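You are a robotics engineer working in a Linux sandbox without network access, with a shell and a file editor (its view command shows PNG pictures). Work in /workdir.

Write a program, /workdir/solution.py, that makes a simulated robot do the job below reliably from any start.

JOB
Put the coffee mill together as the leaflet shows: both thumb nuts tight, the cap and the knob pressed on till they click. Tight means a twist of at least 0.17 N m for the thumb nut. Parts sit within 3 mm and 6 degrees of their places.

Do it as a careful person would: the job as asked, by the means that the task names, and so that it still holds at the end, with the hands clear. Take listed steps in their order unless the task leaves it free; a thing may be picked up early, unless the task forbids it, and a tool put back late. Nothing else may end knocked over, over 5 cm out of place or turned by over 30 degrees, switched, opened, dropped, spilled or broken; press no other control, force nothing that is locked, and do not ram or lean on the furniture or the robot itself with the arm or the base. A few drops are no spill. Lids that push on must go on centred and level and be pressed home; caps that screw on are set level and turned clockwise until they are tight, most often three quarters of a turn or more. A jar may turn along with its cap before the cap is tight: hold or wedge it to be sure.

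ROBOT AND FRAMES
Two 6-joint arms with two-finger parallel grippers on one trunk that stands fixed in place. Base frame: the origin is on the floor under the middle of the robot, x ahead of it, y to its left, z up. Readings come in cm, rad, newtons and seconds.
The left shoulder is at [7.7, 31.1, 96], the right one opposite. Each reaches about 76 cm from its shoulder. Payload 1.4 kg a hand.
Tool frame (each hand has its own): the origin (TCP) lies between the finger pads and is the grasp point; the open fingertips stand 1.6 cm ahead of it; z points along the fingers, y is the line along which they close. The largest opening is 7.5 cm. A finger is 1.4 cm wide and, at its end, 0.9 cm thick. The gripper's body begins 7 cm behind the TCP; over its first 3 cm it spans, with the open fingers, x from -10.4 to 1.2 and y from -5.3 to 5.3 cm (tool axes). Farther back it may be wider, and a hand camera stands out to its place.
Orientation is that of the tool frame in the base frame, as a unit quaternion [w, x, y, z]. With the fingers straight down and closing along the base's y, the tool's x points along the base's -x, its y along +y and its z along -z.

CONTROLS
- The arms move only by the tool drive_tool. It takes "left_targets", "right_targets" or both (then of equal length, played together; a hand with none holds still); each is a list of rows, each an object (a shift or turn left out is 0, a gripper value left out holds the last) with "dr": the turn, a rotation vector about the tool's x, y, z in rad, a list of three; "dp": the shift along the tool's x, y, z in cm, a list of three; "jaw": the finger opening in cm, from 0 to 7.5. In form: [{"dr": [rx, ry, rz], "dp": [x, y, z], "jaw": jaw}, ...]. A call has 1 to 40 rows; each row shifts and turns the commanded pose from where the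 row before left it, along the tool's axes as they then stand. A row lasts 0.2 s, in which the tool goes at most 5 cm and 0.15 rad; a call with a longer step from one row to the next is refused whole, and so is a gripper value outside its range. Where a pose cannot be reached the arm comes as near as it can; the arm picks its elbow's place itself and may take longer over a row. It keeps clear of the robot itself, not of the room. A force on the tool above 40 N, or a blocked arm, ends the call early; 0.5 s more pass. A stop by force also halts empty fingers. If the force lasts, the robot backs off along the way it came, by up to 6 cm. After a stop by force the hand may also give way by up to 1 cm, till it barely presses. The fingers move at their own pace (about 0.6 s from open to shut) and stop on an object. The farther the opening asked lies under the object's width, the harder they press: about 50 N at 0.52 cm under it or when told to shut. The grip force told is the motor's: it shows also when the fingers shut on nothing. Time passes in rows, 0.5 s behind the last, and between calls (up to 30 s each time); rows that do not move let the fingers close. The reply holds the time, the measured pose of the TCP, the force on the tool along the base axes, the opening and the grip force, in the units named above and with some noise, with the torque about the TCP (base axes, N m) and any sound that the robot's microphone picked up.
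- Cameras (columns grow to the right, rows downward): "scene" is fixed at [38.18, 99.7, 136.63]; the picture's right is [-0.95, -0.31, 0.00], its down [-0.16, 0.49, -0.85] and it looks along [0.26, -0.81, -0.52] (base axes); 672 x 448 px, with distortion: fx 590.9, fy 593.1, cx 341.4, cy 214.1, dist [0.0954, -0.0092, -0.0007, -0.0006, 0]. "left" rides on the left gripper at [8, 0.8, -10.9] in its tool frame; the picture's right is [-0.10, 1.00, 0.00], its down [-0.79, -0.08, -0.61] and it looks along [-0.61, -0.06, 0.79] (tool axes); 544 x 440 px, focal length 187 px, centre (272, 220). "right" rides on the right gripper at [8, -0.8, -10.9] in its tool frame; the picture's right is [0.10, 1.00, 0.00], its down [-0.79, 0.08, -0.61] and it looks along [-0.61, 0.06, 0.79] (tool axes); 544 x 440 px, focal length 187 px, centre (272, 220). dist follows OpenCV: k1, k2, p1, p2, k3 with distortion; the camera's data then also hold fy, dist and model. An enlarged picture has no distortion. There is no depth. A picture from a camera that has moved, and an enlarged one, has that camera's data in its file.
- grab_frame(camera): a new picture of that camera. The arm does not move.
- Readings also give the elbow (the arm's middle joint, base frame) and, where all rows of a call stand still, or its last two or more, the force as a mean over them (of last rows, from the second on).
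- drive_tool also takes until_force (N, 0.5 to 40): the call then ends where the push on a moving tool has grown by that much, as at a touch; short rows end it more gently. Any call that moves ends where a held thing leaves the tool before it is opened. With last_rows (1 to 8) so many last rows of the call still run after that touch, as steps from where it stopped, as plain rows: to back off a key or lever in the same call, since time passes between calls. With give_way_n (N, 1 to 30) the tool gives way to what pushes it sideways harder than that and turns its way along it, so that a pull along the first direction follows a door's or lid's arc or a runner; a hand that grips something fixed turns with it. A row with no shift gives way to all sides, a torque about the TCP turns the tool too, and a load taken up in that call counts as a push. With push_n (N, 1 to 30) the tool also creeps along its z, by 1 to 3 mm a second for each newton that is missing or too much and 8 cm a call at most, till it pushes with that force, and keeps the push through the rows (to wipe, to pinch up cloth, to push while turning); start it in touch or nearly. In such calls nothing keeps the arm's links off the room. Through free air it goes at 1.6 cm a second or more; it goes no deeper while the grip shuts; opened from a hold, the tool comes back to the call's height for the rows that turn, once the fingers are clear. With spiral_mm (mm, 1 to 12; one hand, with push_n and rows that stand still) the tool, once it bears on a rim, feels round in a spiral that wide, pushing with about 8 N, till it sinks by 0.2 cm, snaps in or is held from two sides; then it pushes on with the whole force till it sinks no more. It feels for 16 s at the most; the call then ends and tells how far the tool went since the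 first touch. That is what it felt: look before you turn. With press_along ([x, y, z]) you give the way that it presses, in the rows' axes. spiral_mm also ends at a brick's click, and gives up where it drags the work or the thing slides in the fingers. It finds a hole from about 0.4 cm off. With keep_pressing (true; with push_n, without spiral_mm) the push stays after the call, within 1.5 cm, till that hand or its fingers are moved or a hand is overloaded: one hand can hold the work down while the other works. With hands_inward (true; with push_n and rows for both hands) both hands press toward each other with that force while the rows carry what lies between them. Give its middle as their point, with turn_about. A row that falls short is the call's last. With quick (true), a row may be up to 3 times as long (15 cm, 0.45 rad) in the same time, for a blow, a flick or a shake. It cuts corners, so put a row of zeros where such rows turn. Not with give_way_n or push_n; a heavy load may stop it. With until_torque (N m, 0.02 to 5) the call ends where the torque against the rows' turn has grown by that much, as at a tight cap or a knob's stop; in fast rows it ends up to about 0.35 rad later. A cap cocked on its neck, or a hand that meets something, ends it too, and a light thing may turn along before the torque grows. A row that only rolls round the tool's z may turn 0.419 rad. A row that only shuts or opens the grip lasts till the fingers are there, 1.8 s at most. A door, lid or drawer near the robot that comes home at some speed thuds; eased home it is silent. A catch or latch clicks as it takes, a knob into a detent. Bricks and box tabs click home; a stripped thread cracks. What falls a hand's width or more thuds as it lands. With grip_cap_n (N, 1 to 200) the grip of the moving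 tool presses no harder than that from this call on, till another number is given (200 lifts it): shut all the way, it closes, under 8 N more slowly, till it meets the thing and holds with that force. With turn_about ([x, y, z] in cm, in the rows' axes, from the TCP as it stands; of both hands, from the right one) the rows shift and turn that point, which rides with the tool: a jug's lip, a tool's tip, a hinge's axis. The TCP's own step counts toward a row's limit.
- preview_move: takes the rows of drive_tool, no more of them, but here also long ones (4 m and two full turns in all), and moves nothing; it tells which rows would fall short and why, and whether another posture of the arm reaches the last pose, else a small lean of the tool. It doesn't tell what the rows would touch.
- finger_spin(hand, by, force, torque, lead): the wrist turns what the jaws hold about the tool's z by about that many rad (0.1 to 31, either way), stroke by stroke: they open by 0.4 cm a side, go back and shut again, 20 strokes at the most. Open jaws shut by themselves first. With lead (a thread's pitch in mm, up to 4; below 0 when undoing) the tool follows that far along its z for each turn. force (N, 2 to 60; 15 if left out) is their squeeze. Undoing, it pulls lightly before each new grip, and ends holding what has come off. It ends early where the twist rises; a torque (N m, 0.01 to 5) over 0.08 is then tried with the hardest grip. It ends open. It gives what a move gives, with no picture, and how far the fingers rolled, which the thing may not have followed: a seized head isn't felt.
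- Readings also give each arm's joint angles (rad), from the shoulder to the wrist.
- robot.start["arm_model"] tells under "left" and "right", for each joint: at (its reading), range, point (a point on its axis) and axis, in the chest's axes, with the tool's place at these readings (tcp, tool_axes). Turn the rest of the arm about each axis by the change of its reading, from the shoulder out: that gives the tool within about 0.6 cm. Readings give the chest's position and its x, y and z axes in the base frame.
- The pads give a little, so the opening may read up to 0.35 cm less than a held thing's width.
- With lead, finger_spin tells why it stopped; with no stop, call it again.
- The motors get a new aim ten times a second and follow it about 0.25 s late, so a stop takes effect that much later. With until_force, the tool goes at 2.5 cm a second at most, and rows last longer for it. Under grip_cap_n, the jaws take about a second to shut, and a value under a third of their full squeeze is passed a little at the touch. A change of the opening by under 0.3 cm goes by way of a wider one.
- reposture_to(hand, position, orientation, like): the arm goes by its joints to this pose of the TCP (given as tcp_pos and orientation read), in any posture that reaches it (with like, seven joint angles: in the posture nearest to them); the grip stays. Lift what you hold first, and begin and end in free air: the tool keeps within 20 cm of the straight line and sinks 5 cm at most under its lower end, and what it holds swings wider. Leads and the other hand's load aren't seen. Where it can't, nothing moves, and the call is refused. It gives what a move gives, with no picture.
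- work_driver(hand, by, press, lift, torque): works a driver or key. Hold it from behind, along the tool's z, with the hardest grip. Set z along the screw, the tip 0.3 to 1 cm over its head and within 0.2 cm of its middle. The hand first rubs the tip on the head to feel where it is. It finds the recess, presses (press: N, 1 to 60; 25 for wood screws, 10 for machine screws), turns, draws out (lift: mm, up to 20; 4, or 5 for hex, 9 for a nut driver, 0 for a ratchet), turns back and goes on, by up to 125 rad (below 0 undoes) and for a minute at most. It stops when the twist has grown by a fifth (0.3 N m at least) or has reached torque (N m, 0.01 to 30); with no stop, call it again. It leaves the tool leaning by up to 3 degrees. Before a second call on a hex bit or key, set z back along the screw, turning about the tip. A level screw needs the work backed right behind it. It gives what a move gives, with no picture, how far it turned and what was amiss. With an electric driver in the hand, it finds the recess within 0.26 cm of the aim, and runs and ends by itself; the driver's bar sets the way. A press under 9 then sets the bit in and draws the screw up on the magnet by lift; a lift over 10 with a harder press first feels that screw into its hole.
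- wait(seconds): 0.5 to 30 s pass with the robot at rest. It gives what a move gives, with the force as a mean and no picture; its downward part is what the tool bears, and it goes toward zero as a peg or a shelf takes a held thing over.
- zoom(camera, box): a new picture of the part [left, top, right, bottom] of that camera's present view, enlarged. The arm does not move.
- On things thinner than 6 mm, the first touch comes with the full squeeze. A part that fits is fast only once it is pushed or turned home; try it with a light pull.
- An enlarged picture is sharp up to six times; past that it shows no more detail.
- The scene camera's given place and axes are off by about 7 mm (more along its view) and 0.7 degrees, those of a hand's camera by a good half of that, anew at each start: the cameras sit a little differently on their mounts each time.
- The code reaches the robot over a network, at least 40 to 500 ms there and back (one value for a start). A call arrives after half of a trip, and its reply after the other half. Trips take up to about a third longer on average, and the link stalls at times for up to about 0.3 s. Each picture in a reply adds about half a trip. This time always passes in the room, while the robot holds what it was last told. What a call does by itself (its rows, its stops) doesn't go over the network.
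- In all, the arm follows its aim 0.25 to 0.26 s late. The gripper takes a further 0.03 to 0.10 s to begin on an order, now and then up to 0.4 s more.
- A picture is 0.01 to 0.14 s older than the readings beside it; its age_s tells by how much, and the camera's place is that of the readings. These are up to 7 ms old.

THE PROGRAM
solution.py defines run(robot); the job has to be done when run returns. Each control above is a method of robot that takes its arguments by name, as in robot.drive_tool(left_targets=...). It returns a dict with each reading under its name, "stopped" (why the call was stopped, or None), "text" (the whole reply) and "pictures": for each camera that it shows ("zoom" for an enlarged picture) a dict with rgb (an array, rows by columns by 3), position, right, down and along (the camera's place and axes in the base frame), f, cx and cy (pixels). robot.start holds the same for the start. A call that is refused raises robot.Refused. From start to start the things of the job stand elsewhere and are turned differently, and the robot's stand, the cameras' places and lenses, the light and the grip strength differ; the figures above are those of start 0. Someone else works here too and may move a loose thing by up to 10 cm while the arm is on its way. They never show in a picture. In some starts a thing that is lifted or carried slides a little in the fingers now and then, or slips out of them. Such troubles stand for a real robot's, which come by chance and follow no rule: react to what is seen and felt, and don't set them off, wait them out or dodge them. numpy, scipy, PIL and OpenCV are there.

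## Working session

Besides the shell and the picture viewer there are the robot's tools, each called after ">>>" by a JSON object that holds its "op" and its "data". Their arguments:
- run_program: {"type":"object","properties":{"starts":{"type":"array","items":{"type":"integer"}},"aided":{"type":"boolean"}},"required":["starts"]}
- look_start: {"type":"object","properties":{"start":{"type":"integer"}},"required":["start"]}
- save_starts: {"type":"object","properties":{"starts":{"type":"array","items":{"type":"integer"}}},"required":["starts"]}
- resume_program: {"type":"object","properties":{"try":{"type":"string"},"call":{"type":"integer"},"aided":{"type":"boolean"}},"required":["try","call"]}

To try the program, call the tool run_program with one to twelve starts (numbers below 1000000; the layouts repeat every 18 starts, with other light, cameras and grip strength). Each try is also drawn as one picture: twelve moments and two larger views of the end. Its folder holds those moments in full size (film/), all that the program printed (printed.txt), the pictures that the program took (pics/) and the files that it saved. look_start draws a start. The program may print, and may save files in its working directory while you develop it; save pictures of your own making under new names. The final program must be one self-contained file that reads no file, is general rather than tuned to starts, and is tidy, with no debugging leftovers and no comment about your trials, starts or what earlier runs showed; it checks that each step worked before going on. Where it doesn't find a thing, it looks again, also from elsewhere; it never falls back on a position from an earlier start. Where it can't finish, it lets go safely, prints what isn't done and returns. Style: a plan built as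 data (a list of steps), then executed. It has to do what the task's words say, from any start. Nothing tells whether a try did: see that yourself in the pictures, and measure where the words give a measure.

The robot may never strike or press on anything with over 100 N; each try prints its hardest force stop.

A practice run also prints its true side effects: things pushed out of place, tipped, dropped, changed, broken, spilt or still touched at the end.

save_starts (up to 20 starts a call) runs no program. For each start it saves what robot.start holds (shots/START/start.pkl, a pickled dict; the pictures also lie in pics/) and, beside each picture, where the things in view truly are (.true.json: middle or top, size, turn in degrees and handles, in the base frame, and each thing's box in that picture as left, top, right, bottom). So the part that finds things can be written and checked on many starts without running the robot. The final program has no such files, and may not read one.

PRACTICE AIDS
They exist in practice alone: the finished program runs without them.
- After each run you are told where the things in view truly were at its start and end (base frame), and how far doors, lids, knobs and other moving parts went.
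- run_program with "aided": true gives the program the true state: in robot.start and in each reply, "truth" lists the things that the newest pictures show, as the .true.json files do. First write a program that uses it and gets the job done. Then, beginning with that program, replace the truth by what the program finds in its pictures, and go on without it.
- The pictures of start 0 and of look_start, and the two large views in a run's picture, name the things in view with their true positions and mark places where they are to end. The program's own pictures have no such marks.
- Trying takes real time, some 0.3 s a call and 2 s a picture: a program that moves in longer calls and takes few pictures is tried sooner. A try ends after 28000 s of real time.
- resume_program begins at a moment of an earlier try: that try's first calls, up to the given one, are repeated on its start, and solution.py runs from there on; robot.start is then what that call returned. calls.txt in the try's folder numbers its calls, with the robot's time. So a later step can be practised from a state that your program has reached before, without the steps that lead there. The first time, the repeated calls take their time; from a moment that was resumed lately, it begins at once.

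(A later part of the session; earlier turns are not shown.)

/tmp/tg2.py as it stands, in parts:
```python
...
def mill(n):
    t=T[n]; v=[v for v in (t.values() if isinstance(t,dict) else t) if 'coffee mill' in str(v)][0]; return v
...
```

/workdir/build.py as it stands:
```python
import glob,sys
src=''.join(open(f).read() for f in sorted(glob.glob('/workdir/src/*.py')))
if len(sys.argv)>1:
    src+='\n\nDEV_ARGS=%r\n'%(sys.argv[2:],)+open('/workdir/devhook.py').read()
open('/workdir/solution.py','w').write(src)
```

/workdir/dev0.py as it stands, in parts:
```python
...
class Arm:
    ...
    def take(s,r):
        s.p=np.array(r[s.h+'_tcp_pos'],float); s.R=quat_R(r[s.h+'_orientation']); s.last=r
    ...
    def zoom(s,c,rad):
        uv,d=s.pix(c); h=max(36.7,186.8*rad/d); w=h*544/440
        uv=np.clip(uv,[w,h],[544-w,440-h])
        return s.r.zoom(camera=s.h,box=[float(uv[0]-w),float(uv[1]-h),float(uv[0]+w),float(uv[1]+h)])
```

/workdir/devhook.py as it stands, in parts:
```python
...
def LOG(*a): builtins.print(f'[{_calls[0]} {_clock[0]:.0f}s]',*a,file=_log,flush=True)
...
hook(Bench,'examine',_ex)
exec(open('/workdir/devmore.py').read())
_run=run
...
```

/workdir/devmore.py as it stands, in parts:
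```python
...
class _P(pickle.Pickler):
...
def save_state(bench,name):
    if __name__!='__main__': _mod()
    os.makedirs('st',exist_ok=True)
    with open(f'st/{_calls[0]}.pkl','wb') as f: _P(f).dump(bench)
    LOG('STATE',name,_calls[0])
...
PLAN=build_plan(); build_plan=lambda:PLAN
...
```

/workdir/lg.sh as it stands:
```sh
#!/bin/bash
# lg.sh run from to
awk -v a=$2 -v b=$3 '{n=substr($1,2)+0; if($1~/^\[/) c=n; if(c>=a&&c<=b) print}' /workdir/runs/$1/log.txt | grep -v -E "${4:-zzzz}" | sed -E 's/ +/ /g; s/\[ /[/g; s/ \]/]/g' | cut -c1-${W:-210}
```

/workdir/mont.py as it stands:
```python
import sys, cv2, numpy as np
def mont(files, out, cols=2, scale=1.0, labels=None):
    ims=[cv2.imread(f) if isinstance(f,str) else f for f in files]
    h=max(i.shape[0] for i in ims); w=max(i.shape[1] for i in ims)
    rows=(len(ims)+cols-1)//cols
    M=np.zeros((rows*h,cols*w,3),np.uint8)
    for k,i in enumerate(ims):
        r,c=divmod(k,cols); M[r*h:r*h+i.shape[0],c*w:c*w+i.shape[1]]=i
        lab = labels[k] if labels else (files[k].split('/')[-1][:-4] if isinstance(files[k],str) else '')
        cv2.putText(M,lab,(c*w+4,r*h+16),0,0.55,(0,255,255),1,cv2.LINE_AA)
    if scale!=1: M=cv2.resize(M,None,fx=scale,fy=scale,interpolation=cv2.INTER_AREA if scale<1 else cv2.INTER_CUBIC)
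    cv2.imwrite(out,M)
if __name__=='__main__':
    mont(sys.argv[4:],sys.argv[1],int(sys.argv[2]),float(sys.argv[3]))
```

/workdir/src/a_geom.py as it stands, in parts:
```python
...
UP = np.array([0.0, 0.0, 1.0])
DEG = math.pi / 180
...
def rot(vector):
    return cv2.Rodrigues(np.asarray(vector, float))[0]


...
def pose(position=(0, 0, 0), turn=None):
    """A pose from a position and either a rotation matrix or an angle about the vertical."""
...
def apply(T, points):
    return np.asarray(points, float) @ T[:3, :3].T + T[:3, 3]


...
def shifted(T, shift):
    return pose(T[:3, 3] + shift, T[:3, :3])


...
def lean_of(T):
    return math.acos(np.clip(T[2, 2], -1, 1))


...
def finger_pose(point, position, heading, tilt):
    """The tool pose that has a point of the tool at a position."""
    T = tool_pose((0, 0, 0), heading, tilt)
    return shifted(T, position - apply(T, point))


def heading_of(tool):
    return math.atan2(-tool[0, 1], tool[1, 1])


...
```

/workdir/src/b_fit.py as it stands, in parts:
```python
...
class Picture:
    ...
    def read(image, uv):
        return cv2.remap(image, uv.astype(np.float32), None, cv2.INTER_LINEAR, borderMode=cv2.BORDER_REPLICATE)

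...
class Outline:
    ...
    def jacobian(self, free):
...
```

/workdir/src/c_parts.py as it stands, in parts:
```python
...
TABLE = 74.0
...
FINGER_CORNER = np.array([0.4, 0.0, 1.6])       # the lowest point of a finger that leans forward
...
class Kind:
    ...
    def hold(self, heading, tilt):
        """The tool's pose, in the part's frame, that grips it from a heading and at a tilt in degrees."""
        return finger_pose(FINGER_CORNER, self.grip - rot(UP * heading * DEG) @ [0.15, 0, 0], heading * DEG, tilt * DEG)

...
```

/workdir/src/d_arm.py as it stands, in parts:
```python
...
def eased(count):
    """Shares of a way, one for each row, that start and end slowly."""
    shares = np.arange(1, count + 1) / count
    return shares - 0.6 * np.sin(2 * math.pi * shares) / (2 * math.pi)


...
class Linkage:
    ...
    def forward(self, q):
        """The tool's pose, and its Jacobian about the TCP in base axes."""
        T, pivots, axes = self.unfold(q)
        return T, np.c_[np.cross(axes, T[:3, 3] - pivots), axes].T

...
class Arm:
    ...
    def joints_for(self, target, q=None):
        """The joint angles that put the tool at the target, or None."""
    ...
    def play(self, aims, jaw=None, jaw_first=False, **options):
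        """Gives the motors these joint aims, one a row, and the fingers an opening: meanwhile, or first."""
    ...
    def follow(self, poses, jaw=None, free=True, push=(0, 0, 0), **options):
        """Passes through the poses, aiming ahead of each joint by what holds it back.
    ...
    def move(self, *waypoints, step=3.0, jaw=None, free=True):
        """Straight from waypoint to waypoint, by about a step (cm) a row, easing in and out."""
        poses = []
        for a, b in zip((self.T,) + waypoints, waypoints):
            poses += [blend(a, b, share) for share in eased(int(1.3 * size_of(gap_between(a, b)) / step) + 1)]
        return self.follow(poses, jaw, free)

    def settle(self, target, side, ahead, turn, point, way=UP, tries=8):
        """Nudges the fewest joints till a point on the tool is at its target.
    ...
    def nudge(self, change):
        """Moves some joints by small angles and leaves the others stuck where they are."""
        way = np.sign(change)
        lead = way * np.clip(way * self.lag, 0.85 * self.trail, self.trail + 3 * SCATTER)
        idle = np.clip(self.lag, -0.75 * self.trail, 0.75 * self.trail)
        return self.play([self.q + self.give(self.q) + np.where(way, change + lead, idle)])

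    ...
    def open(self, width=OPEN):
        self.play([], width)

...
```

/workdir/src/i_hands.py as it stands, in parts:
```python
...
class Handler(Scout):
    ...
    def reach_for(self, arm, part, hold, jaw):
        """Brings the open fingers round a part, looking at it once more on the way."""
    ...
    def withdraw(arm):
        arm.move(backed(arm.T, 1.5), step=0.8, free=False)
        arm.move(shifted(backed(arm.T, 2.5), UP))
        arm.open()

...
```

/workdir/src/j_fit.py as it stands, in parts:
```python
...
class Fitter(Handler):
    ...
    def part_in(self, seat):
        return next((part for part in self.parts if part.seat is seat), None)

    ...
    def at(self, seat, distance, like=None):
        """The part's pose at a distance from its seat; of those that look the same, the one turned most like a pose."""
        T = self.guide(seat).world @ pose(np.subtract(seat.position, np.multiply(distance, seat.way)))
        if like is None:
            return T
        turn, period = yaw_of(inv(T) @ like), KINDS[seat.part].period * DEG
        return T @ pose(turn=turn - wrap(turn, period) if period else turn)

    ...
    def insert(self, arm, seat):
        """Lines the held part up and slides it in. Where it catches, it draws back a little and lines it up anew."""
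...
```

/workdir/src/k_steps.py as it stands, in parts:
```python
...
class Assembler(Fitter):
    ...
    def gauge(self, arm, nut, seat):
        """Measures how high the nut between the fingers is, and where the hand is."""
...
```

```bash
cd /workdir && cat > exp/fat.py <<'E'
def experiment(b,robot):
    arm=b.left; seat=PLAN[b.dev_step][1]; nut=b.part_in(seat)
    axis=b.at(seat,0)[:3,3].copy(); to_hopper=math.atan2(*(b.mill.place-axis)[1::-1])
    def tool(rel,tilt,height,deep=0.0):
        h=to_hopper+rel*DEG
        return finger_pose(FINGER_CORNER,np.r_[axis[:2],TABLE+height]+rot(UP*h)@[deep,0,0],h,tilt*DEG)
    def corner(): return apply(arm.T,FINGER_CORNER)
    nut.T=pose(nut.place,to_hopper+50*DEG)
    b.reach_for(arm,nut,shifted(nut.kind.hold(0,60),(0,0,0.3)),3.15)
    def go(rel,tilt,height,deep=0.0,jaw=2.9):
        h0=(heading_of(arm.T)-to_hopper)/DEG; t0=180-lean_of(arm.T)/DEG
        n=int(max(abs(rel-h0),abs(tilt-t0))/6)+2
        arm.follow([tool(h0+(rel-h0)*s,t0+(tilt-t0)*s,11.3,deep) for s in eased(n)],jaw=jaw,jaw_first=True)
        b.gauge(arm,nut,seat)
        arm.settle(tool(rel,tilt,height,deep),0.08,0.08,1.5,corner())
    for tilt in (60,52,45):
        for rel in (60,75,90,105):
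            if arm.joints_for(tool(rel,tilt,10.6)) is None or arm.joints_for(tool(rel,tilt,11.3)) is None: LOG('EXP unreachable',tilt,rel); continue
            for height in (10.65,):
                try:
                    go(rel,tilt,height)
                    c0=corner(); R=rot(UP*heading_of(arm.T)); out=[]
                    for jaw in (3.25,3.6,3.95,4.3,4.65,5.0,5.35):
                        arm.open(jaw); d=R.T@(corner()-c0); out.append('%.2f:%.2f'%(arm.jaw,d[1]))
                        if abs(d[1])>0.25: break
                    LOG('EXP open tilt',tilt,'rel',rel,'corner',R.T@(c0-np.r_[axis[:2],TABLE]),' '.join(out),d,R.T@arm.force)
                    arm.open(2.9)
                except Trouble as e: LOG('EXP trouble',e)
    for tilt in (60,45):
        try:
            rel=65
            if arm.joints_for(tool(rel,tilt,10.6)) is None: rel=80
            go(rel,tilt,10.6,0.0,3.0)
            for k in range(9):
                arm.nudge(np.eye(6)[1]*0.13/abs(arm.jacobian(corner())[2,1])) if k<1 else arm.play([arm.aim+np.eye(6)[1]*0.17/abs(arm.jacobian(corner())[2,1])])
                LOG('EXP down tilt',tilt,rel,corner()-np.r_[axis[:2],TABLE],arm.force,arm.lag/DEG)
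            b.gauge(arm,nut,seat); LOG('EXP final',corner()-np.r_[axis[:2],TABLE])
            p=robot.zoom(camera='right',box=[150,120,400,320])
            arm.move(shifted(arm.T,1.0*UP),free=False)
        except Trouble as e: LOG('EXP trouble',e)
    b.withdraw(arm)
    for k in range(3):
        T=arm.linkage.forward(arm.q)[0]; full=np.insert(arm.q,2,0.0); t=_clock[0]
        try:
            quat=Rotation.from_matrix(T[:3,:3]).as_quat()[[3,0,1,2]]
            r=robot.reposture_to(hand='left',position=T[:3,3].tolist(),orientation=quat.tolist(),like=full.tolist())
            q=arm.q.copy(); arm.take(r); arm.aim=q; LOG('EXP reposture',_clock[0]-t,(arm.q-q)/DEG,r['text'][:600])
        except robot.Refused as e: LOG('EXP refused',e)
        arm.move(shifted(arm.T,2*UP)); 
E
python - <<'E'
import re
s=open('/workdir/devmore.py').read()
s=s.replace("""    with open(f'st/{_calls[0]}.pkl','wb') as f: _P(f).dump(bench)""","""    for a in bench.arms:
        for k in ('rgb','smooth','gx','gy','maps'): a.lens.__dict__.pop(k,None)
    with open(f'st/{_calls[0]}.pkl','wb') as f: _P(f).dump(bench)""")
open('/workdir/devmore.py','w').write(s)
E
grep -n "lens" src/*.py | cut -c1-140; cp runs/025_start25/st/339.pkl /workdir/exp/339.pkl; sed -n 337,341p runs/025_start25/calls.txt; python build.py dev /workdir/exp/339.pkl /workdir/exp/fat.py
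```

```text
src/d_arm.py:147:        self.lens = Picture(view, self.camera)
src/d_arm.py:350:        local, size = apply(inv(self.camera.world), point), self.lens.size
src/d_arm.py:351:        half = size / 2 * np.clip(2 * self.lens.f * radius / max(local[2], 1.0) / size[1], 1 / 6, 1)
src/d_arm.py:352:        middle = np.clip(self.lens.pixels(local), half, size - half)
337 567.9 s zoom
338 568.6 s zoom
339 569.3 s grab_frame
340 576.8 s drive_tool
341 579.2 s drive_tool
```

>>> {"op": "resume_program", "data": {"try": "025_start25", "call": 339}}

```text
start 25: the program ran to its end; ended at 786 s after 187 calls; force stops 0; side effects: none; picture: runs/026_start25/film.png
truly, at the start (base frame, cm): coffee mill middle [55.1, 9.2, 79.6], turned -100.0 degrees; grounds cup middle [45.8, 40.9, 76.6], turned -89.0 degrees; mill spindle middle [64.3, 27.6, 81.4], turned -89.0 degrees; cone burr middle [54.8, 27.5, 76.3], turned -89.0 degrees; coil spring middle [56.7, 36.5, 75.7], turned -89.0 degrees; ring burr middle [44.8, 27.4, 76.0], turned -89.0 degrees; bean hopper middle [64.4, -20.8, 77.2], turned -90.0 degrees; hopper cover middle [54.4, -15.9, 75.5], turned -90.0 degrees; setting ring middle [44.4, -32.1, 75.1], turned -90.0 degrees; mill crank middle [44.4, -22.4, 76.8], turned -90.0 degrees; thumb nut middle [63.2, 43.1, 75.3], turned -89.0 degrees; thumb nut middle [63.2, 36.6, 75.3], turned -89.0 degrees; spindle cap middle [54.4, -23.4, 75.3], turned -90.0 degrees; crank knob middle [54.4, -30.4, 76.3], turned -90.0 degrees; duster middle [47.4, 57.4, 74.7]; burr tray middle [53.2, 34.5, 75.1], turned -89.0 degrees
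truly, at the end (base frame, cm): coffee mill middle [55.2, 9.2, 79.6], turned -100.0 degrees; grounds cup middle [52.6, 9.6, 77.5], turned -100.0 degrees; mill spindle middle [55.1, 9.1, 87.0], turned -97.0 degrees; ring burr middle [55.2, 9.2, 83.4], turned -100.0 degrees; bean hopper middle [55.2, 9.1, 86.2], turned -100.0 degrees; hopper cover middle [54.4, -15.9, 75.5], turned -90.0 degrees; setting ring middle [44.4, -32.1, 75.1], turned -90.0 degrees; mill crank middle [44.4, -22.4, 76.8], turned -90.0 degrees; thumb nut middle [63.1, 43.1, 75.3], turned -89.0 degrees; thumb nut middle [56.2, 15.1, 85.3], turned -158.0 degrees; spindle cap middle [54.4, -23.4, 75.3], turned -90.0 degrees; crank knob middle [54.4, -30.4, 76.3], turned -90.0 degrees; burr tray middle [53.2, 34.5, 75.1], turned -89.0 degrees; crank tray middle [54.4, -22.9, 74.9], turned -90.0 degrees; mill leaflet middle [84.0, 38.6, 87.3], turned -92.0 degrees
```

```bash
cd /workdir; grep -E "EXP|Trace|Error" runs/026_start25/log.txt | sed -E 's/ +/ /g; s/\[ /[/g; s/ \]/]/g' | cut -c1-260; grep -A12 "EXP reposture" runs/026_start25/log.txt | head -30 | cut -c1-200
```

```text
[362 588s] EXP open tilt 60 rel 60 corner [-0.06 -0.02 10.68] 3.24:-0.00 3.61:0.02 3.94:0.02 4.34:0.18 4.62:0.36 [-0.06 0.36 0.05] [0.15 0.13 -0.5]
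[378 608s] EXP open tilt 60 rel 75 corner [0.02 0.03 10.63] 3.23:-0.03 3.64:-0.02 3.91:0.04 4.32:0.19 4.65:0.30 [-0.06 0.3 0.] [0.05 1.39 0.3]
[389 622s] EXP open tilt 60 rel 90 corner [-0.02 0.08 10.71] 3.27:0.11 3.59:0.28 [0.03 0.28 0.01] [-0.53 0.09 0.1]
[396 630s] EXP open tilt 60 rel 105 corner [0.06 0.21 11.39] 3.20:0.18 3.54:0.36 [0.06 0.36 -0.07] [-6.34 4.07 5.8]
[405 643s] EXP open tilt 52 rel 60 corner [0. -0.02 10.6] 3.28:0.08 3.58:0.13 3.97:0.30 [-0.15 0.3 -0.08] [-0.86 -0.25 0.7]
[414 655s] EXP open tilt 52 rel 75 corner [-0.06 -0.03 10.6] 3.28:0.02 3.57:0.01 3.96:0.28 [-0.04 0.28 0.] [0.44 0.23 0.3]
[426 669s] EXP open tilt 52 rel 90 corner [0.01 0.02 10.61] 3.28:0.26 [0.04 0.26 0.04] [0.58 0.64 -0.4]
[433 677s] EXP open tilt 52 rel 105 corner [0.04 0.25 11.42] 3.19:0.16 3.55:0.33 [0.01 0.33 -0.02] [-8.93 5.56 8.1]
[447 695s] EXP open tilt 45 rel 60 corner [0.01 -0.05 10.62] 3.23:0.09 3.60:0.29 [-0.06 0.29 0.02] [-1.25 0.35 1.2]
[461 712s] EXP open tilt 45 rel 75 corner [0.04 -0.01 10.55] 3.23:0.21 3.59:0.30 [-0.02 0.3 0.01] [-2.82 0.69 1.9]
[472 724s] EXP open tilt 45 rel 90 corner [-0.04 0.14 10.56] 3.20:0.17 3.58:0.37 [0.1 0.37 0.05] [-1.74 1.48 0.]
[479 733s] EXP open tilt 45 rel 105 corner [0.03 0.29 11.4] 3.20:0.15 3.54:0.34 [0. 0.34 0.01] [-7.54 5.67 7.2]
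[487 743s] EXP down tilt 60 65 [-0.01 0.03 10.37] [0.4 -0.1 1.2] [-0.19 0.61 0.42 -0.48 0.35 0.4]
[488 744s] EXP down tilt 60 65 [-0.01 0.06 10.27] [-0.1 0.1 0.5] [-0.16 0.67 0.44 -0.47 0.35 0.4]
[489 745s] EXP down tilt 60 65 [-0.06 0.06 10.16] [-0.2 -0.2 0.4] [-0.18 0.77 0.3 -0.31 0.3 0.28]
[490 746s] EXP down tilt 60 65 [-0.06 0.06 10.12] [0.9 0.6 2.1] [-0.18 0.92 0.26 -0.21 0.3 0.39]
[491 748s] EXP down tilt 60 65 [0.04 0.08 10.1] [-0.9 0.4 1.] [-0.13 0.91 0.3 0.21 0.37 0.28]
[492 749s] EXP down tilt 60 65 [0.07 0.06 10.1] [-0.3 -0.7 1.2] [-0.13 1.05 0.32 0.33 0.36 0.17]
[493 750s] EXP down tilt 60 65 [0.11 0.06 10.09] [0.4 0.5 1.7] [-0.13 1.15 0.29 0.6 0.37 0.16]
[494 751s] EXP down tilt 60 65 [0.19 -0.09 10.07] [-1.4 0.3 2.] [-0.23 1.13 0.31 1.12 0.32 0.16]
[495 752s] EXP down tilt 60 65 [0.28 0.02 10.08] [-0.6 -0.5 1.3] [-0.13 1.24 0.29 1.4 0.37 0.16]
[497 752s] EXP final [0.3 -0.04 10.14]
[505 762s] EXP down tilt 45 65 [-0.09 0.09 10.49] [0.2 0.1 0.1] [0.09 0.79 -0.2 0.03 0.15 -0.28]
[506 763s] EXP down tilt 45 65 [-0.11 0.1 10.3] [-0.6 1. -0.1] [0.11 0.75 -0.18 0.05 0.26 -0.17]
[507 764s] EXP down tilt 45 65 [-0.12 0.07 10.27] [-0.2 0.8 0.5] [0.06 0.91 -0.16 0.05 0.17 -0.29]
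[508 766s] EXP down tilt 45 65 [-0.1 0.16 10.27] [0.9 -0.1 1.] [0.16 1.09 -0.17 0.04 0.25 -0.28]
[509 767s] EXP down tilt 45 65 [-0.09 0.13 10.27] [-0.9 0. 2.] [0.14 1.25 -0.14 0.07 0.25 -0.28]
[510 768s] EXP down tilt 45 65 [-0.11 0.08 10.23] [-0.5 1.4 0.5] [0.05 1.4 -0.13 0.07 0.05 -0.28]
[511 769s] EXP down tilt 45 65 [-0.11 0.13 10.17] [-1.3 1.2 1.9] [0.08 1.53 -0.12 0.05 0.04 -0.28]
[512 770s] EXP down tilt 45 65 [-0.1 0.1 10.17] [-2.4 1.9 3.1] [0.06 1.71 -0.11 0.07 0.01 -0.27]
[513 771s] EXP down tilt 45 65 [-0.07 0.18 10.14] [-2.6 2. 3.9] [0.16 1.87 -0.15 0.17 0.14 -0.28]
[515 771s] EXP final [-0.06 0.15 10.21]
[521 780s] EXP reposture 1.1000000000000227 [0.05 0.01 -0. -0.01 -0.02 0.] clock: 780.1
[523 782s] EXP reposture 1.099999999999909 [-0.04 0.01 -0.05 0.01 0.02 -0.01] clock: 782.3
[525 785s] EXP reposture 1.2000000000000455 [0.08 0.02 0.03 -0.04 0.09 0.01] clock: 784.6
[521 780s] EXP reposture 1.1000000000000227 [ 0.05  0.01 -0.   -0.01 -0.02  0.  ] clock: 780.1
left_tcp_pos: [53.22, 17.38, 88.97]
left_orientation: [0.332, 0.296, 0.887, -0.125]
left_wrist_force: [0.1, -0.8, 0.9]
left_ft_torque: [-0.02, 0.01, 0.03]
left_grip_width: 7.5
left_gripper_force: 0.0
left_joint angles: [0.182, 0.473, 0.0, 1.716, 0.29, 1.246, -0.349]
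left_elbow: [19.61, 27.36, 119.69]
right_tcp_pos: [35.81, 1.05, 97.98]
right_orientation: [0.335, -0.196, 0.918, 0.087]
right_wrist_force: [-0.2, 0.3, 0.0]
right_ft_torque: [0.0, -0.04, 0.03]
--
[523 782s] EXP reposture 1.099999999999909 [-0.04  0.01 -0.05  0.01  0.02 -0.01] clock: 782.3
left_tcp_pos: [53.12, 17.23, 90.74]
left_orientation: [0.328, 0.297, 0.888, -0.126]
left_wrist_force: [-0.2, 0.0, 0.6]
left_ft_torque: [0.02, 0.02, -0.02]
left_grip_width: 7.5
left_gripper_force: 0.1
left_joint angles: [0.185, 0.454, 0.0, 1.669, 0.368, 1.246, -0.349]
left_elbow: [19.07, 27.89, 119.8]
right_tcp_pos: [35.81, 1.05, 97.98]
right_orientation: [0.335, -0.196, 0.918, 0.087]
right_wrist_force: [-0.2, -0.6, -0.3]
right_ft_torque: [0.02, -0.01, 0.01]
--
[525 785s] EXP reposture 1.2000000000000455 [ 0.08  0.02  0.03 -0.04  0.09  0.01] clock: 784.6
left_tcp_pos: [53.08, 17.4, 92.53]
```

```bash
cd /workdir && W=200 ./lg.sh 025_start42 632 646 "orient|Fit|  run" | sed -E 's/sag \[[^]]*\] //'; echo; W=200 ./lg.sh 025_start25 391 414 "orient|Fit|  run" | sed -E 's/sag \[[^]]*\] //'
```

```text
[632 1137s] play right 12 at [53.51 -0.06 86.47] lag [-0.52 0.88 -0.1 0.52 -0.94 -1.11] F [-2.8 -1.4 -0.6] jaw 3.18
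[633 1143s] play right 12 at [52.86 0.36 86.26] lag [0.08 1.07 0.57 0.4 -0.61 0.8] F [-0.4 -2. 0.6] jaw 2.18
[634 1147s] play right 12 at [53.42 -0.05 86.47] lag [-0.59 1.19 -0.68 0.85 -0.91 -0.72] F [-4.3 -1.3 0.3] jaw 3.14
[635 1152s] play right 12 at [52.87 0.39 86.35] lag [0.02 0.82 1.34 -0.66 -0.92 0.12] F [-1.4 -2.8 0.5] jaw 2.19
[636 1157s] play right 12 at [53.44 0. 86.5] lag [-0.62 0.99 -0.13 0.43 -0.93 -1.05] F [-1.3 -0.1 0.7] jaw 3.17
[637 1163s] play right 12 at [52.83 0.41 86.26] lag [0.01 0.96 0.9 -0.09 -0.74 0.4] F [-2.6 -4.1 2.3] jaw 2.18
[639 1163s] learn right surprise [-0.09 -0.16 0.03] [-0.12 0.14 -0.9] rest 0.0 {'mill': 0.48, 'thumb nut': 0.64}
[639 1163s] gauge 0.29055661400548766 0.640437290780719
[640 1168s] play right 12 at [56.59 0.56 86.88] lag [-0.53 0.11 0.5 8.11 -4.39 -3.13] F [8.5 6.1 -4.1] jaw 3.11
[640 1168s] PRINT tighten thumb nut: the fingers came off the thumb nut
[641 1169s] play right 0 at [56.63 0.32 86.9] lag [-0.23 0.01 0.87 7.3 -4.04 -2.33] F [6.7 4.3 -3.7] jaw 3.81
[642 1170s] play right 3 at [56.98 0.11 87.12] lag [-0.96 -2.6 1.62 3.17 -1.46 -1.97] F [8.8 7.6 -6.1] jaw 3.9
[643 1172s] play right 2 at [56.82 -0.76 87.28] lag [-1.34 -3.82 0.28 4.57 -2.16 -2.16] F [8.5 6.7 -7.4] jaw 3.9
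[644 1173s] play right 0 at [57.83 -1.52 87.6] lag [-0.57 -3.78 0.78 5.13 -3.43 -1.75] F [8.4 5.2 -6.2] jaw 7.41
[644 1173s] STATE thumb nut 644
[644 1173s] === STEP tighten thumb nut
[644 1173s] stroke right 45.0 83.52264484219494 -10.477355157805055
[644 1173s] route right [[50.0, -2.0, 91.0]] cpu 0.8
[645 1178s] play right 7 at [50.18 -2.88 87.26] lag [0.06 -4.72 0.46 0.36 -1.94 0.34] F [9. 4.5 -11.1] jaw 3.57
[646 1178s] PRINT tighten thumb nut: the right camera does not make out the mill and the trays

[391 788s] play left 12 at [54.15 15.02 85.44] lag [0.01 2.9 -1.96 -3.64 -0.13 2.67] F [-15.9 3.8 10.6] jaw 3.13
[391 788s] PRINT tighten thumb nut: the fingers came off the thumb nut
[392 791s] TEXT ["left hand out of reach, approached as far as the arm can: row 1 (row 1: the arm can't take that pose from this posture; short by 0.0 cm and 0.087 rad)"] None
[392 791s] STATE thumb nut 392
[392 791s] === STEP tighten thumb nut
[392 791s] stroke left 59.999999999999986 -1.3262544647979855 -89.32625446479798
[392 791s] route left [[53.0, 18.0, 89.0]] cpu 0.8
[393 797s] play left 7 at [55. 16.79 88.85] lag [-0.72 -3.56 4.62 -0.02 -0.19 -1.] F [-0.9 -1.3 -0.9] jaw 3.3
[394 797s] learn left surprise [-0.01 0.02 0.06] [-0.04 -0.08 -0.05] rest 0.0 {'mill': 0.73, 'tray': 0.86}
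[395 797s] examine thumb nut 0.67 [56.19 14.64 84.11] -45.3 hue [0.3 -0.67]
[396 801s] play left 2 at [56.45 15.29 86.98] lag [-0.19 -2.82 5.75 -1.17 0.78 -0.48] F [0.3 0. 1.5] jaw 3.3
[397 803s] play left 3 at [57.62 14.47 86.57] lag [-0.08 -3.54 6.24 -1.73 0.83 -0.44] F [-1.1 0.4 0.6] jaw 3.49
[398 804s] play left 1 at [57.66 14.61 86.54] lag [-0.51 -3.91 6.03 -0.23 0.34 -0.91] F [-1.3 -0.1 0.4] jaw 3.06
[398 804s] settle False 1 [-2.15 0.72 -0.82 0.61 1.65 0.48]
[399 807s] play left 6 at [57.55 14.55 85.72] lag [1.95 -1.89 4.19 -1.39 3.22 1.56] F [-9.5 8.6 5.2] jaw 3.06
[399 807s] PRINT tighten thumb nut: the fingers came off the thumb nut
[400 809s] play left 0 at [57.51 14.96 85.67] lag [2.97 -1.49 4. -2.09 5.65 2.7] F [-6.7 5.8 4.2] jaw 3.83
[401 810s] play left 3 at [57.61 14.91 85.73] lag [0.83 -4.02 5.35 -3.16 1.65 0.77] F [-6.4 5. 2.2] jaw 3.83
[402 812s] play left 2 at [57.2 14.97 85.69] lag [0.99 -6.82 5.5 0.45 1.51 0.2] F [3.9 1. -5.4] jaw 3.83
[403 814s] play left 0 at [57.38 16.6 85.61] lag [3.01 -6.44 5.45 -0.81 2.68 0.67] F [-8. 8.4 4.8] jaw 7.37
[403 814s] STATE thumb nut 403
[403 814s] === STEP tighten thumb nut
[403 814s] stroke left 59.999999999999986 -1.3115782565834473 -89.31157825658345
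[403 814s] route left [[53.0, 18.0, 99.0], [53.0, 18.0, 90.0]] cpu 0.9
[404 820s] play left 11 at [54.65 17.33 89.06] lag [-0.61 -3.35 5.07 0.01 -0.13 -0.56] F [1.2 0.4 1.1] jaw 3.38
[405 820s] learn left surprise [0.23 0.09 -0.01] [-0.04 0.17 -0.13] rest 0.0 {'mill': 0.66, 'tray': 0.86}
[406 820s] examine thumb nut 0.62 [56.01 14.81 84.08] -45.3 hue [0.3 -0.69]
[407 823s] play left 2 at [55.55 15.46 86.06] lag [-0.21 -3.11 5.03 -1.85 1.17 -0.17] F [-1. 0.7 0.1] jaw 3.16
[408 824s] play left 1 at [56.47 14.59 85.67] lag [-0.26 -3.29 4.85 -2.28 0.67 -0.17] F [-1.8 -0.2 0.] jaw 3.16
[409 826s] play left 1 at [56.57 14.78 85.67] lag [-0.7 -3.71 4.91 -1.99 0.49 -1.06] F [-1.1 -0.7 0.4] jaw 3.16
[409 826s] settle False 1 [-1.2 0.7 0.05 0.57 -0.38 0.32]
[410 828s] play left 6 at [57. 14.52 85.81] lag [1.88 -1.23 3.54 -1.79 3.15 0.43] F [-11.7 8.8 5.2] jaw 3.08
[410 828s] PRINT tighten thumb nut: the fingers came off the thumb nut
[411 830s] play left 0 at [57.05 14.85 85.85] lag [2. -1.18 3.5 -1.86 2.23 -0.09] F [-11. 10. 7.] jaw 3.8
[412 831s] play left 3 at [57.15 14.9 85.91] lag [1.1 -3.82 4.77 -0.9 1.78 0.45] F [-6.7 5.7 2.] jaw 3.8
[413 833s] play left 2 at [56.22 14.88 85.74] lag [1.07 -6.15 4.91 -0.49 2.31 0.54] F [2.8 2.2 -3.3] jaw 3.87
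[414 835s] TEXT ["left hand out of reach, approached as far as the arm can: row 1 (row 1: the arm can't take that pose from this posture; short by 0.0 cm and 0.052 rad)"] None
[414 835s] STATE thumb nut 414
[414 835s] === STEP tighten thumb nut
[414 835s] stroke left 59.999999999999986 -1.3369831847183977 -89.33698318471839
[414 835s] route left [[53.0, 18.0, 93.0], [53.0, 18.0, 89.0]] cpu 0.7
```

```bash
cd /workdir && W=200 ./lg.sh 025_start43 766 805 "orient|Fit|  run|learn" | sed -E 's/sag \[[^]]*\] //'; echo; W=200 ./lg.sh 025_start70 800 861 "orient|Fit|  run|learn|play" | sed -E 's/sag \[[^]]*\] //'
```

```text
[767 1293s] CHECK setting ring True 0.05 0.68 [0.12 0.08 16.57 0.63 0.9 134.26]
[767 1293s] STATE crank 767
[767 1293s] === STEP fit crank
[767 1293s] pick crank left score 0.82 tilt 50 heads [-68.37 -78.86]
[767 1293s] route right [[30.0, -42.0, 100.0]] cpu 0.6
[768 1302s] play right 23 at [30.23 -42.19 99.96] lag [-0.44 -0.61 0.68 0. -0.53 -0.43] F [0.6 0. -0.7] jaw 7.48
[768 1302s] route left [[42.0, -15.0, 82.0]] cpu 0.5
[769 1307s] play left 20 at [42.56 -15. 81.82] lag [0.34 0.68 -0.05 -0.71 0.37 0.47] F [-0.3 0.7 1.4] jaw 7.5
[771 1307s] examine crank 0.69 [43.95 -18.95 75.4] -90.6 hue [0.07 -0.13]
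[772 1309s] play left 3 at [43.58 -16.77 78.64] lag [0.47 0.67 -0.19 -0.58 0.52 0.76] F [-1.1 1.3 -0.2] jaw 4.69
[773 1310s] play left 4 at [43.88 -17.72 77.31] lag [0.52 0.89 -0.32 0.12 0.58 0.58] F [-1.5 1.1 0.2] jaw 4.69
[774 1311s] play left 1 at [43.56 -18.09 77.15] lag [0.34 0.43 1.26 -0.89 0.39 0.42] F [0.2 -0.5 0.6] jaw 4.69
[775 1312s] play left 1 at [43.27 -17.61 76.67] lag [0.28 0.44 0.14 -0.1 0.69 0.26] F [-1.1 1.3 0.5] jaw 4.69
[776 1312s] play left 1 at [43.29 -17.78 76.77] lag [0.14 0.43 0.15 -1.12 0.27 0.26] F [-0.9 -0.3 1.4] jaw 4.69
[777 1313s] play left 1 at [43.63 -17.9 76.99] lag [-0.04 0.39 0.16 -0.84 0.28 0.2] F [-1.4 0.4 0.7] jaw 4.69
[777 1313s] settle True 4 [-0.11 -0. -0.06 0.16 0.29 -0.44]
[778 1315s] play left 0 at [43.68 -17.87 77.] lag [-0.01 0.4 0.19 -0.87 0.28 0.2] F [-0.7 0. -0.4] jaw 2.07
[779 1316s] play left 3 at [43.77 -17.69 78.78] lag [0.11 -0.89 -0.7 0.6 0.37 0.19] F [-0.7 0.1 -1.9] jaw 2.07
[780 1316s] inspect 0.722254136860363 inhand [0.07 0. -0.12 3.5 0.64 -17.73]
[780 1316s] route left [[55.0, 10.0, 102.0], [55.0, 10.0, 98.0]] cpu 1.1
[781 1322s] TEXT ['heard: thud', 'stopped in row 14 (left hand): the held thing left the tool; the commanded pose is now the measured one'] stopped in row 14 (left hand): the held thing left the tool;
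[781 1322s] PRINT fit crank: the part slipped out of the left hand
[782 1323s] play left 1 at [52.71 3.62 96.68] lag [-0.2 0.5 -0.91 0.1 0.02 -0.06] F [2.3 0. 0.9] jaw 0.01
[783 1324s] play left 1 at [52.32 3.22 96.68] lag [-0.2 0.71 -0.92 -0.01 0.02 -0.07] F [0.4 -1.1 0.3] jaw 3.4
[784 1325s] play left 3 at [51.79 4.05 98.01] lag [-0.71 -0.11 -0.67 0.26 -0.72 -0.44] F [0.6 0.4 -0.5] jaw 3.4
[785 1326s] play left 2 at [50.96 5.74 100.88] lag [-0.73 0.48 -1.76 0.86 -0.88 -0.67] F [-0.4 -0.3 -0.7] jaw 3.4
[786 1327s] play left 0 at [51. 5.75 101.07] lag [-0.69 0.56 -1.58 0.83 -0.86 -0.65] F [-1.1 0.3 -1.3] jaw 7.49
[786 1327s] STATE crank 786
[786 1327s] === STEP fit crank
[786 1327s] route left [[39.0, 32.0, 100.0]] cpu 0.5
[787 1332s] play left 14 at [38.12 32. 99.96] lag [-0.72 0.79 -0.1 0.35 0.14 -0.04] F [1.6 -0.4 0.9] jaw 7.49
[789 1332s] find crank None cpu 6.9
[789 1332s] route right [[38.0, -25.0, 100.0]] cpu 0.3
[790 1342s] play right 9 at [38.6 -24.95 99.48] lag [0.28 -0.27 -0.06 -0.43 0.12 0.09] F [-0.2 -0.3 0.2] jaw 7.48
[793 1342s] examine crank 0.71 [47.72 -9.14 75.54] -97.4 hue [0.03 -0.12]
[793 1342s] find crank [47.72 -9.14 75.54] cpu 6.8
[793 1342s] pick crank left score 0.99 tilt 50 heads [-75.45 -78.86]
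[793 1342s] route left [[47.0, -5.0, 86.0], [47.0, -5.0, 82.0]] cpu 0.7
[794 1356s] play left 20 at [45.84 -5.33 82.39] lag [-0.45 2.3 -0.57 -0.4 -1.14 -0.52] F [1. 0.4 0.8] jaw 7.49
[796 1356s] examine crank 0.1 [47.57 -9.85 75.5] -99.3 hue [-0.1 0.04]
[796 1356s] PRINT fit crank: the crank is not where it was
[796 1356s] STATE crank 796
[796 1356s] === STEP fit crank
[796 1356s] route left [[44.0, 2.0, 89.0], [39.0, 32.0, 100.0]] cpu 0.5
[797 1362s] play left 20 at [38.13 31.77 99.72] lag [-0.74 1.95 -1.45 0.48 0.32 -0.11] F [-1.6 -0.2 -1.1] jaw 7.49
[799 1362s] find crank None cpu 7.3
[802 1362s] examine crank 0.7 [47.8 -9.04 75.51] -97.3 hue [0.03 -0.12]
[802 1362s] find crank [47.8 -9.04 75.51] cpu 5.9
[802 1362s] pick crank left score 0.91 tilt 50 heads [-75.37 -78.72]
[802 1362s] route left [[47.0, -5.0, 86.0], [47.0, -5.0, 82.0]] cpu 0.5
[803 1382s] play left 20 at [46.12 -5. 81.97] lag [-0.17 1.62 0.03 -0.93 -0.87 -0.31] F [-1.9 1.2 0.6] jaw 7.49
[805 1382s] examine crank 0.08 [47.27 -9.51 75.55] -90.5 hue [-0.09 0.04]
[805 1382s] PRINT fit crank: the crank is not where it was
[805 1382s] STATE crank 805
[805 1382s] === STEP fit crank
[805 1382s] route left [[41.0, -0.0, 86.0], [39.0, 32.0, 100.0]] cpu 0.9

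[800 1521s] CHECK spindle cap True 0.03 0.81 [0.15 -0.11 19.07 0.91 -0.8 121.45]
[800 1521s] STATE crank knob 800
[800 1521s] === STEP press_on crank knob
[800 1521s] pick crank knob right score 2.70 tilt 35 heads [0. 28.56]
[800 1521s] route right [[46.0, -2.0, 100.0], [50.0, -32.0, 83.0]] cpu 0.9
[803 1533s] examine crank knob 0.84 [53.63 -31.81 74.47] 0.0 hue [0.93 -0.19]
[807 1538s] settle True 2 [-0.11 -0.04 0.12 -0.51 -0.22 -0.15]
[810 1541s] inspect 0.8303624229235081 inhand [0.12 -0.01 0.28 -0.11 -0.21 -0.09]
[810 1541s] route right [[52.0, -6.0, 103.0], [52.0, -6.0, 99.0]] cpu 0.8
[813 1548s] inspect 0.8036306648960546 inhand [0.16 -0.01 0.26 0.1 -3.36 -0.21]
[816 1548s] sight {'crank knob': [0.79, 0.83, 0.78], 'mill': [0.74], 'crank': [0.25, 0.37, 0.05]} inhand [0.22 -0.01 0.23 0.52 -3.31 0.48] part [7.89 -0. 21.03 2.52 2.2 122.68] guide [0.1 -0.14 17.77 
[818 1554s] settle False 2 [0.29 0.03 0.55 0.56 -0.72 -0.06]
[822 1555s] sight {'crank knob': [0.8, 0.8, 0.82], 'mill': [0.77], 'crank': [0.21, 0.27, 0.19]} inhand [0.18 -0.02 0.25 -0.46 -4.5 -0.02] part [7.53 0.04 20.04 4.06 1.99 121.98] guide [0.1 -0.11 17.71
[828 1562s] settle False 6 [0.17 0.02 0.24 0.6 0.44 0.53]
[832 1566s] feed -0.84 [-1. -0.2 0.4]
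[833 1567s] TEXT ['heard: pop'] None
[833 1567s] press 6 -1.120367708026404 [-0.13 0.09 -0.51 -0.23 0.55 0.15] [0.8 1. 3.5]
[834 1568s] press 9 -1.5212383591124652 [-0.5 0.08 -0.91 -0.18 0.79 0.17] [-0.7 0.9 8.2]
[835 1569s] PRINT press_on crank knob: the crank knob did not click
[835 1569s] STATE crank knob 835
[835 1569s] === STEP press_on crank knob
[838 1569s] sight {'crank knob': [0.67, 0.62, 0.67], 'mill': [0.72, 0.87, 0.85], 'crank': [0.29, 0.5, 0.14]} inhand [0.16 -0.02 0.26 -3.15 -5.85 -0.87] part [7.02 -0.3 16.99 6.62 0.53 122.03] guide [0
[840 1573s] feed -1.23 [-0.5 0.3 1.2]
[841 1574s] press 6 -1.1510301085395107 [-0.04 -0.02 -0.18 -0.14 0.22 -0.14] [0.1 1. 5.4]
[842 1575s] press 9 -1.5380517082859988 [-0.35 0.03 -0.56 0.1 0.47 0.16] [0.5 0.2 8.3]
[843 1576s] PRINT press_on crank knob: the crank knob did not click
[843 1576s] STATE crank knob 843
[843 1576s] === STEP press_on crank knob
[846 1576s] sight {'crank knob': [0.7, 0.65, 0.68], 'mill': [0.71, 0.83, 0.87], 'crank': [0.3, 0.45, 0.18]} inhand [0.17 -0.02 0.26 -5.07 -5.37 -1.47] part [6.93 -0.22 17. 7.28 -1.22 122.34] guide [0.
[848 1580s] feed -1.03 [-0.3 -0.4 0.4]
[849 1581s] press 6 -0.8605663391810439 [-0.03 -0. -0.08 -0.11 0.05 -0.02] [0.9 -0.5 5.9]
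[850 1582s] press 9 -1.0277475903164182 [-0.07 -0.06 -0.26 0.26 -0.14 -0.08] [-0.3 -0.7 11.7]
[851 1583s] press 12 -1.1682748187168837 [-0.21 -0.04 -0.4 -0.13 0.3 -0.07] [-1.4 -1.9 11.4]
[852 1584s] press 15 -1.2415725852285588 [-0.27 -0.11 -0.48 -0.17 0.59 -0.09] [0.3 -0.4 15.1]
[853 1586s] PRINT press_on crank knob: the crank knob did not click
[853 1586s] STATE crank knob 853
[853 1586s] === STEP press_on crank knob
[856 1586s] sight {'crank knob': [0.67, 0.73, 0.66], 'mill': [0.72, 0.87, 0.85], 'crank': [0.34, 0.64, 0.2]} inhand [0.18 -0.02 0.26 -4.68 -5.88 -1.36] part [6.83 -0.5 17.02 7.49 -0.54 123.02] guide [
[858 1589s] feed -0.87 [2.5 2.5 3.2]
[859 1590s] press 6 -1.125068933835067 [-0.14 0.05 -0.51 0.04 0.11 0.02] [-0.5 0. 6.5]
[860 1592s] press 9 -1.23917478904237 [-0.22 -0.01 -0.64 -0.12 0.44 0.11] [-0.4 -1.2 7.2]
[861 1593s] PRINT press_on crank knob: the crank knob did not click
[861 1593s] STATE crank knob 861
[861 1593s] === STEP press_on crank knob
```

```bash
cd /workdir && W=250 ./lg.sh 025_start70 722 800 "orient|Fit|  run|learn" | sed -E 's/sag \[[^]]*\] //' | grep -v -E "play [a-z]+ 1 at" | cut -c1-230; python mont.py v/a.png 2 0.8 runs/025_start43/ov/0793_examine_crank.jpg runs/025_start43/ov/0796_examine_crank.jpg
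```

```text
[722 1414s] settle True 1 [-0.08 -0.01 -0.29 -0.04 -0.29 0.52]
[723 1416s] play left 3 at [52.69 3.41 96.11] lag [0.22 -1.19 1.1 -0.74 0.39 0.52] F [2.6 -0.2 -0.1] jaw 2.04
[726 1416s] sight {'crank': [0.47, 0.72, 0.7], 'mill': [0.78], 'spindle': [0.51, 0.65, 0.68], 'hopper cover': [0.64, 0.81], 'setting ring': [0.7, 0.85, 0.77]} inhand [0.83 -0.03 0.15 -0.28 0.53 -18.53] part [-0.01 0.3 20.53 -0.49 
[727 1421s] settle True 1 [0.03 0.05 -0.08 0.2 -0.9 0.66]
[730 1424s] play left 3 at [52.69 3.29 94.28] lag [0.18 -1.24 1.35 -0.85 0.34 0.29] F [2.6 -0.7 -0.2] jaw 2.04
[731 1426s] play left 3 at [52.69 3.22 94.24] lag [-0.16 -0.24 1.31 -0.84 0.31 -0.45] F [0.8 -0.8 1.7] jaw 2.04
[732 1433s] play left 30 at [52.33 3.3 93.35] lag [-0.39 1.17 0.08 2.4 -0.06 -0.48] F [-1.6 0.7 0.2] jaw 2.04
[733 1434s] play left 2 at [52.33 3.29 93.37] lag [-0.37 0.49 1.51 0.79 0.03 -0.5] F [0.9 -0.5 3.4] jaw 2.04
[733 1434s] feed 0.24 [0.9 -0.5 3.4]
[736 1434s] sight {'crank': [0.53, 0.7, 0.71], 'mill': [0.74, 0.77], 'spindle': [0.43, 0.47, 0.32], 'hopper cover': [0.59, 0.78, 0.8], 'setting ring': [0.76, 0.55, 0.75]} inhand [0.8 -0.05 0.16 0.26 -0.29 -18.32] part [0.16 -0.01 
[736 1434s] square -8.835574666796942 [-0.03 0.11 -0.]
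[737 1442s] play left 11 at [52.58 3.24 93.42] lag [-0.27 0.45 0.07 0.33 -0.36 -0.6] F [-2.4 0.7 -0.8] jaw 2.04
[740 1442s] sight {'crank': [0.58, 0.73, 0.69], 'mill': [0.8, 0.8], 'spindle': [0.39, 0.5, 0.44], 'hopper cover': [0.6, 0.77, 0.81], 'setting ring': [0.74, 0.55, 0.68]} inhand [0.8 -0.04 0.16 0.52 -0.15 -18.3] part [0.19 -0.04 17.
[740 1442s] square -0.06272141718319735 [0.03 0.15 -0.]
[743 1449s] play left 3 at [52.21 4.09 94.64] lag [-0.22 -0.99 0.52 0.3 -0.21 -0.41] F [1.1 -0.5 -0.1] jaw 3.36
[744 1450s] play left 2 at [51.84 5.55 97.42] lag [-0.24 -1.46 0.43 -0.18 -0.42 -0.16] F [0.9 -0.8 -1.2] jaw 3.36
[745 1452s] play left 0 at [51.87 5.56 97.84] lag [-0.21 -0.93 0.34 0.02 -0.43 -0.28] F [2.1 -0.6 0.7] jaw 7.48
[749 1452s] CHECK crank True 0.09 0.68 [0.23 0.04 17.79 3.74 0.96 1.76]
[749 1452s] STATE spindle cap 749
[749 1452s] === STEP press_on spindle cap
[749 1452s] pick spindle cap right score 1.32 tilt 40 heads [0. 29.03]
[749 1452s] route right [[49.0, -25.0, 81.0]] cpu 0.4
[750 1466s] play right 11 at [48.86 -24.56 80.56] lag [-0.06 -0.15 -0.98 0.71 0.62 0.51] F [-1.2 0.3 0.2] jaw 7.5
[752 1466s] examine spindle cap 0.78 [52.86 -24.82 74.39] 0.0 hue [0.31 -0.91]
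[753 1468s] play right 3 at [51.17 -24.67 77.26] lag [-0.26 -0.3 -0.47 0.4 -0.33 -0.25] F [-2. 0.3 0.5] jaw 4.37
[754 1470s] play right 3 at [52.28 -24.62 76.24] lag [-0.22 0.37 -0.42 0.22 -0.15 -0.23] F [-8.8 0.7 10.7] jaw 4.37
[762 1477s] settle False 8 [-0.38 -0.09 -0.06 -0. 0.55 -0.08]
[763 1478s] play right 0 at [52.36 -24.79 76.23] lag [-0.04 0.26 -0.1 1.5 0.69 -0.35] F [-1.1 0.3 2.7] jaw 1.7
[764 1480s] play right 3 at [52.51 -24.73 77.75] lag [-0.08 -1.55 -0.87 1.98 0.27 -0.08] F [-0.1 -0.2 -0.9] jaw 1.7
[765 1480s] inspect 0.8413044236495092 inhand [-0.05 0.01 0.04 -0.34 0.06 -0.01]
[765 1480s] route left [[30.0, 42.0, 100.0]] cpu 0.4
[766 1486s] play left 19 at [29.92 41.93 100.] lag [-0.25 -0.27 -0.92 0.8 0.42 -0.25] F [-0.3 -0.5 -2.1] jaw 7.48
[766 1486s] route right [[47.0, -3.0, 102.0], [52.0, 1.0, 98.0]] cpu 1.1
[767 1492s] play right 19 at [52.24 1.17 97.17] lag [0.07 1.99 -4.01 2.68 0.16 -0.05] F [-1.7 -0.9 -0.6] jaw 1.7
[767 1492s] route left [[43.0, 21.0, 98.0]] cpu 0.4
[768 1496s] play left 11 at [43.36 21.48 97.74] lag [0.27 0.83 -0.93 0.16 -0.54 -0.49] F [-1.3 -0.3 -1.4] jaw 7.48
[772 1496s] inspect 0.8462715040994094 inhand [-0.04 0.01 0.04 -1.05 -0.25 -0.42]
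[775 1496s] sight {'spindle cap': [0.72, 0.74, 0.85], 'mill': [0.79], 'spindle': [0.46, 0.53, 0.54], 'crank': [0.69, 0.6, 0.64], 'hopper cover': [0.67, 0.73], 'setting ring': [0.73, 0.73, 0.61]} inhand [-0.05 0.01 0.04 -0.94 -0.43
[776 1501s] settle False 1 [-0.07 0. 0.74 -0.19 0.07 0.46]
[780 1502s] sight {'spindle cap': [0.61, 0.82, 0.83], 'mill': [0.79], 'crank': [0.64, 0.58, 0.7], 'hopper cover': [0.69, 0.75], 'setting ring': [0.79, 0.69, 0.56], 'spindle': [0.73, 0.68]} inhand [-0.03 0.01 0.04 -1.07 -0.19 -0.89
[781 1505s] settle False 1 [0.03 0.09 0.45 0.36 0.1 -0.45]
[784 1508s] play right 2 at [52.08 1.41 94.69] lag [-0.07 2.22 -1.16 3.19 0.06 0.14] F [0.1 0.1 0.8] jaw 1.7
[784 1508s] feed -0.29 [0.1 0.1 0.8]
[785 1509s] play right 2 at [52.22 1.56 94.58] lag [-0.07 3.11 0.5 5.96 -0.03 0.02] F [1.6 0.4 8.1] jaw 1.7
[785 1509s] press 6 -0.15043232832643347 [0.15 0.16 -0.1 0.36 -0.4 -0.04] [1.6 0.4 8.1]
[786 1510s] play right 2 at [52.17 1.43 94.46] lag [-0.03 4.25 1.33 7.88 -0.14 -0.22] F [-0.7 0.3 9.8] jaw 1.7
[786 1510s] press 9 -0.27053499765892514 [0.09 0.02 -0.22 0.05 -0.15 0.05] [-0.7 0.3 9.8]
[787 1511s] TEXT ['heard: snap'] None
[787 1511s] play right 2 at [52.04 1.43 94.27] lag [-0.01 5.34 2.12 9.85 -0.14 0.21] F [-0.4 1.6 13.7] jaw 1.7
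[787 1511s] press 12 -0.46045298860435896 [-0.05 0.02 -0.42 0.04 0.31 0.02] [-0.4 1.6 13.7]
[791 1512s] sight {'spindle cap': [0.59, 0.77, 0.83], 'mill': [0.8], 'crank': [0.71, 0.46, 0.73], 'hopper cover': [0.67, 0.8], 'setting ring': [0.69, 0.81, 0.78]} inhand [-0.08 0.01 0.05 -0.68 -0.32 -1.02] part [0.04 -0.01 19.02 0
[791 1512s] square -0.0 [0.05 0.05 -0.]
[794 1518s] play right 3 at [51.41 0.75 94.35] lag [0.06 -0.78 -1.13 1.98 -0.24 0.02] F [1. 0.8 0.5] jaw 2.98
[795 1519s] play right 2 at [49.8 -0.18 96.53] lag [0.12 -0.23 -1.73 2.61 -0.18 0.08] F [1.7 1.6 0.7] jaw 2.98
[796 1521s] play right 0 at [49.57 -0.36 96.36] lag [0.16 -0.26 -1.68 1.75 -0.08 0.09] F [0.6 -0.6 -0.5] jaw 7.49
[800 1521s] CHECK spindle cap True 0.03 0.81 [0.15 -0.11 19.07 0.91 -0.8 121.45]
[800 1521s] STATE crank knob 800
[800 1521s] === STEP press_on crank knob
[800 1521s] pick crank knob right score 2.70 tilt 35 heads [0. 28.56]
[800 1521s] route right [[46.0, -2.0, 100.0], [50.0, -32.0, 83.0]] cpu 0.9
```

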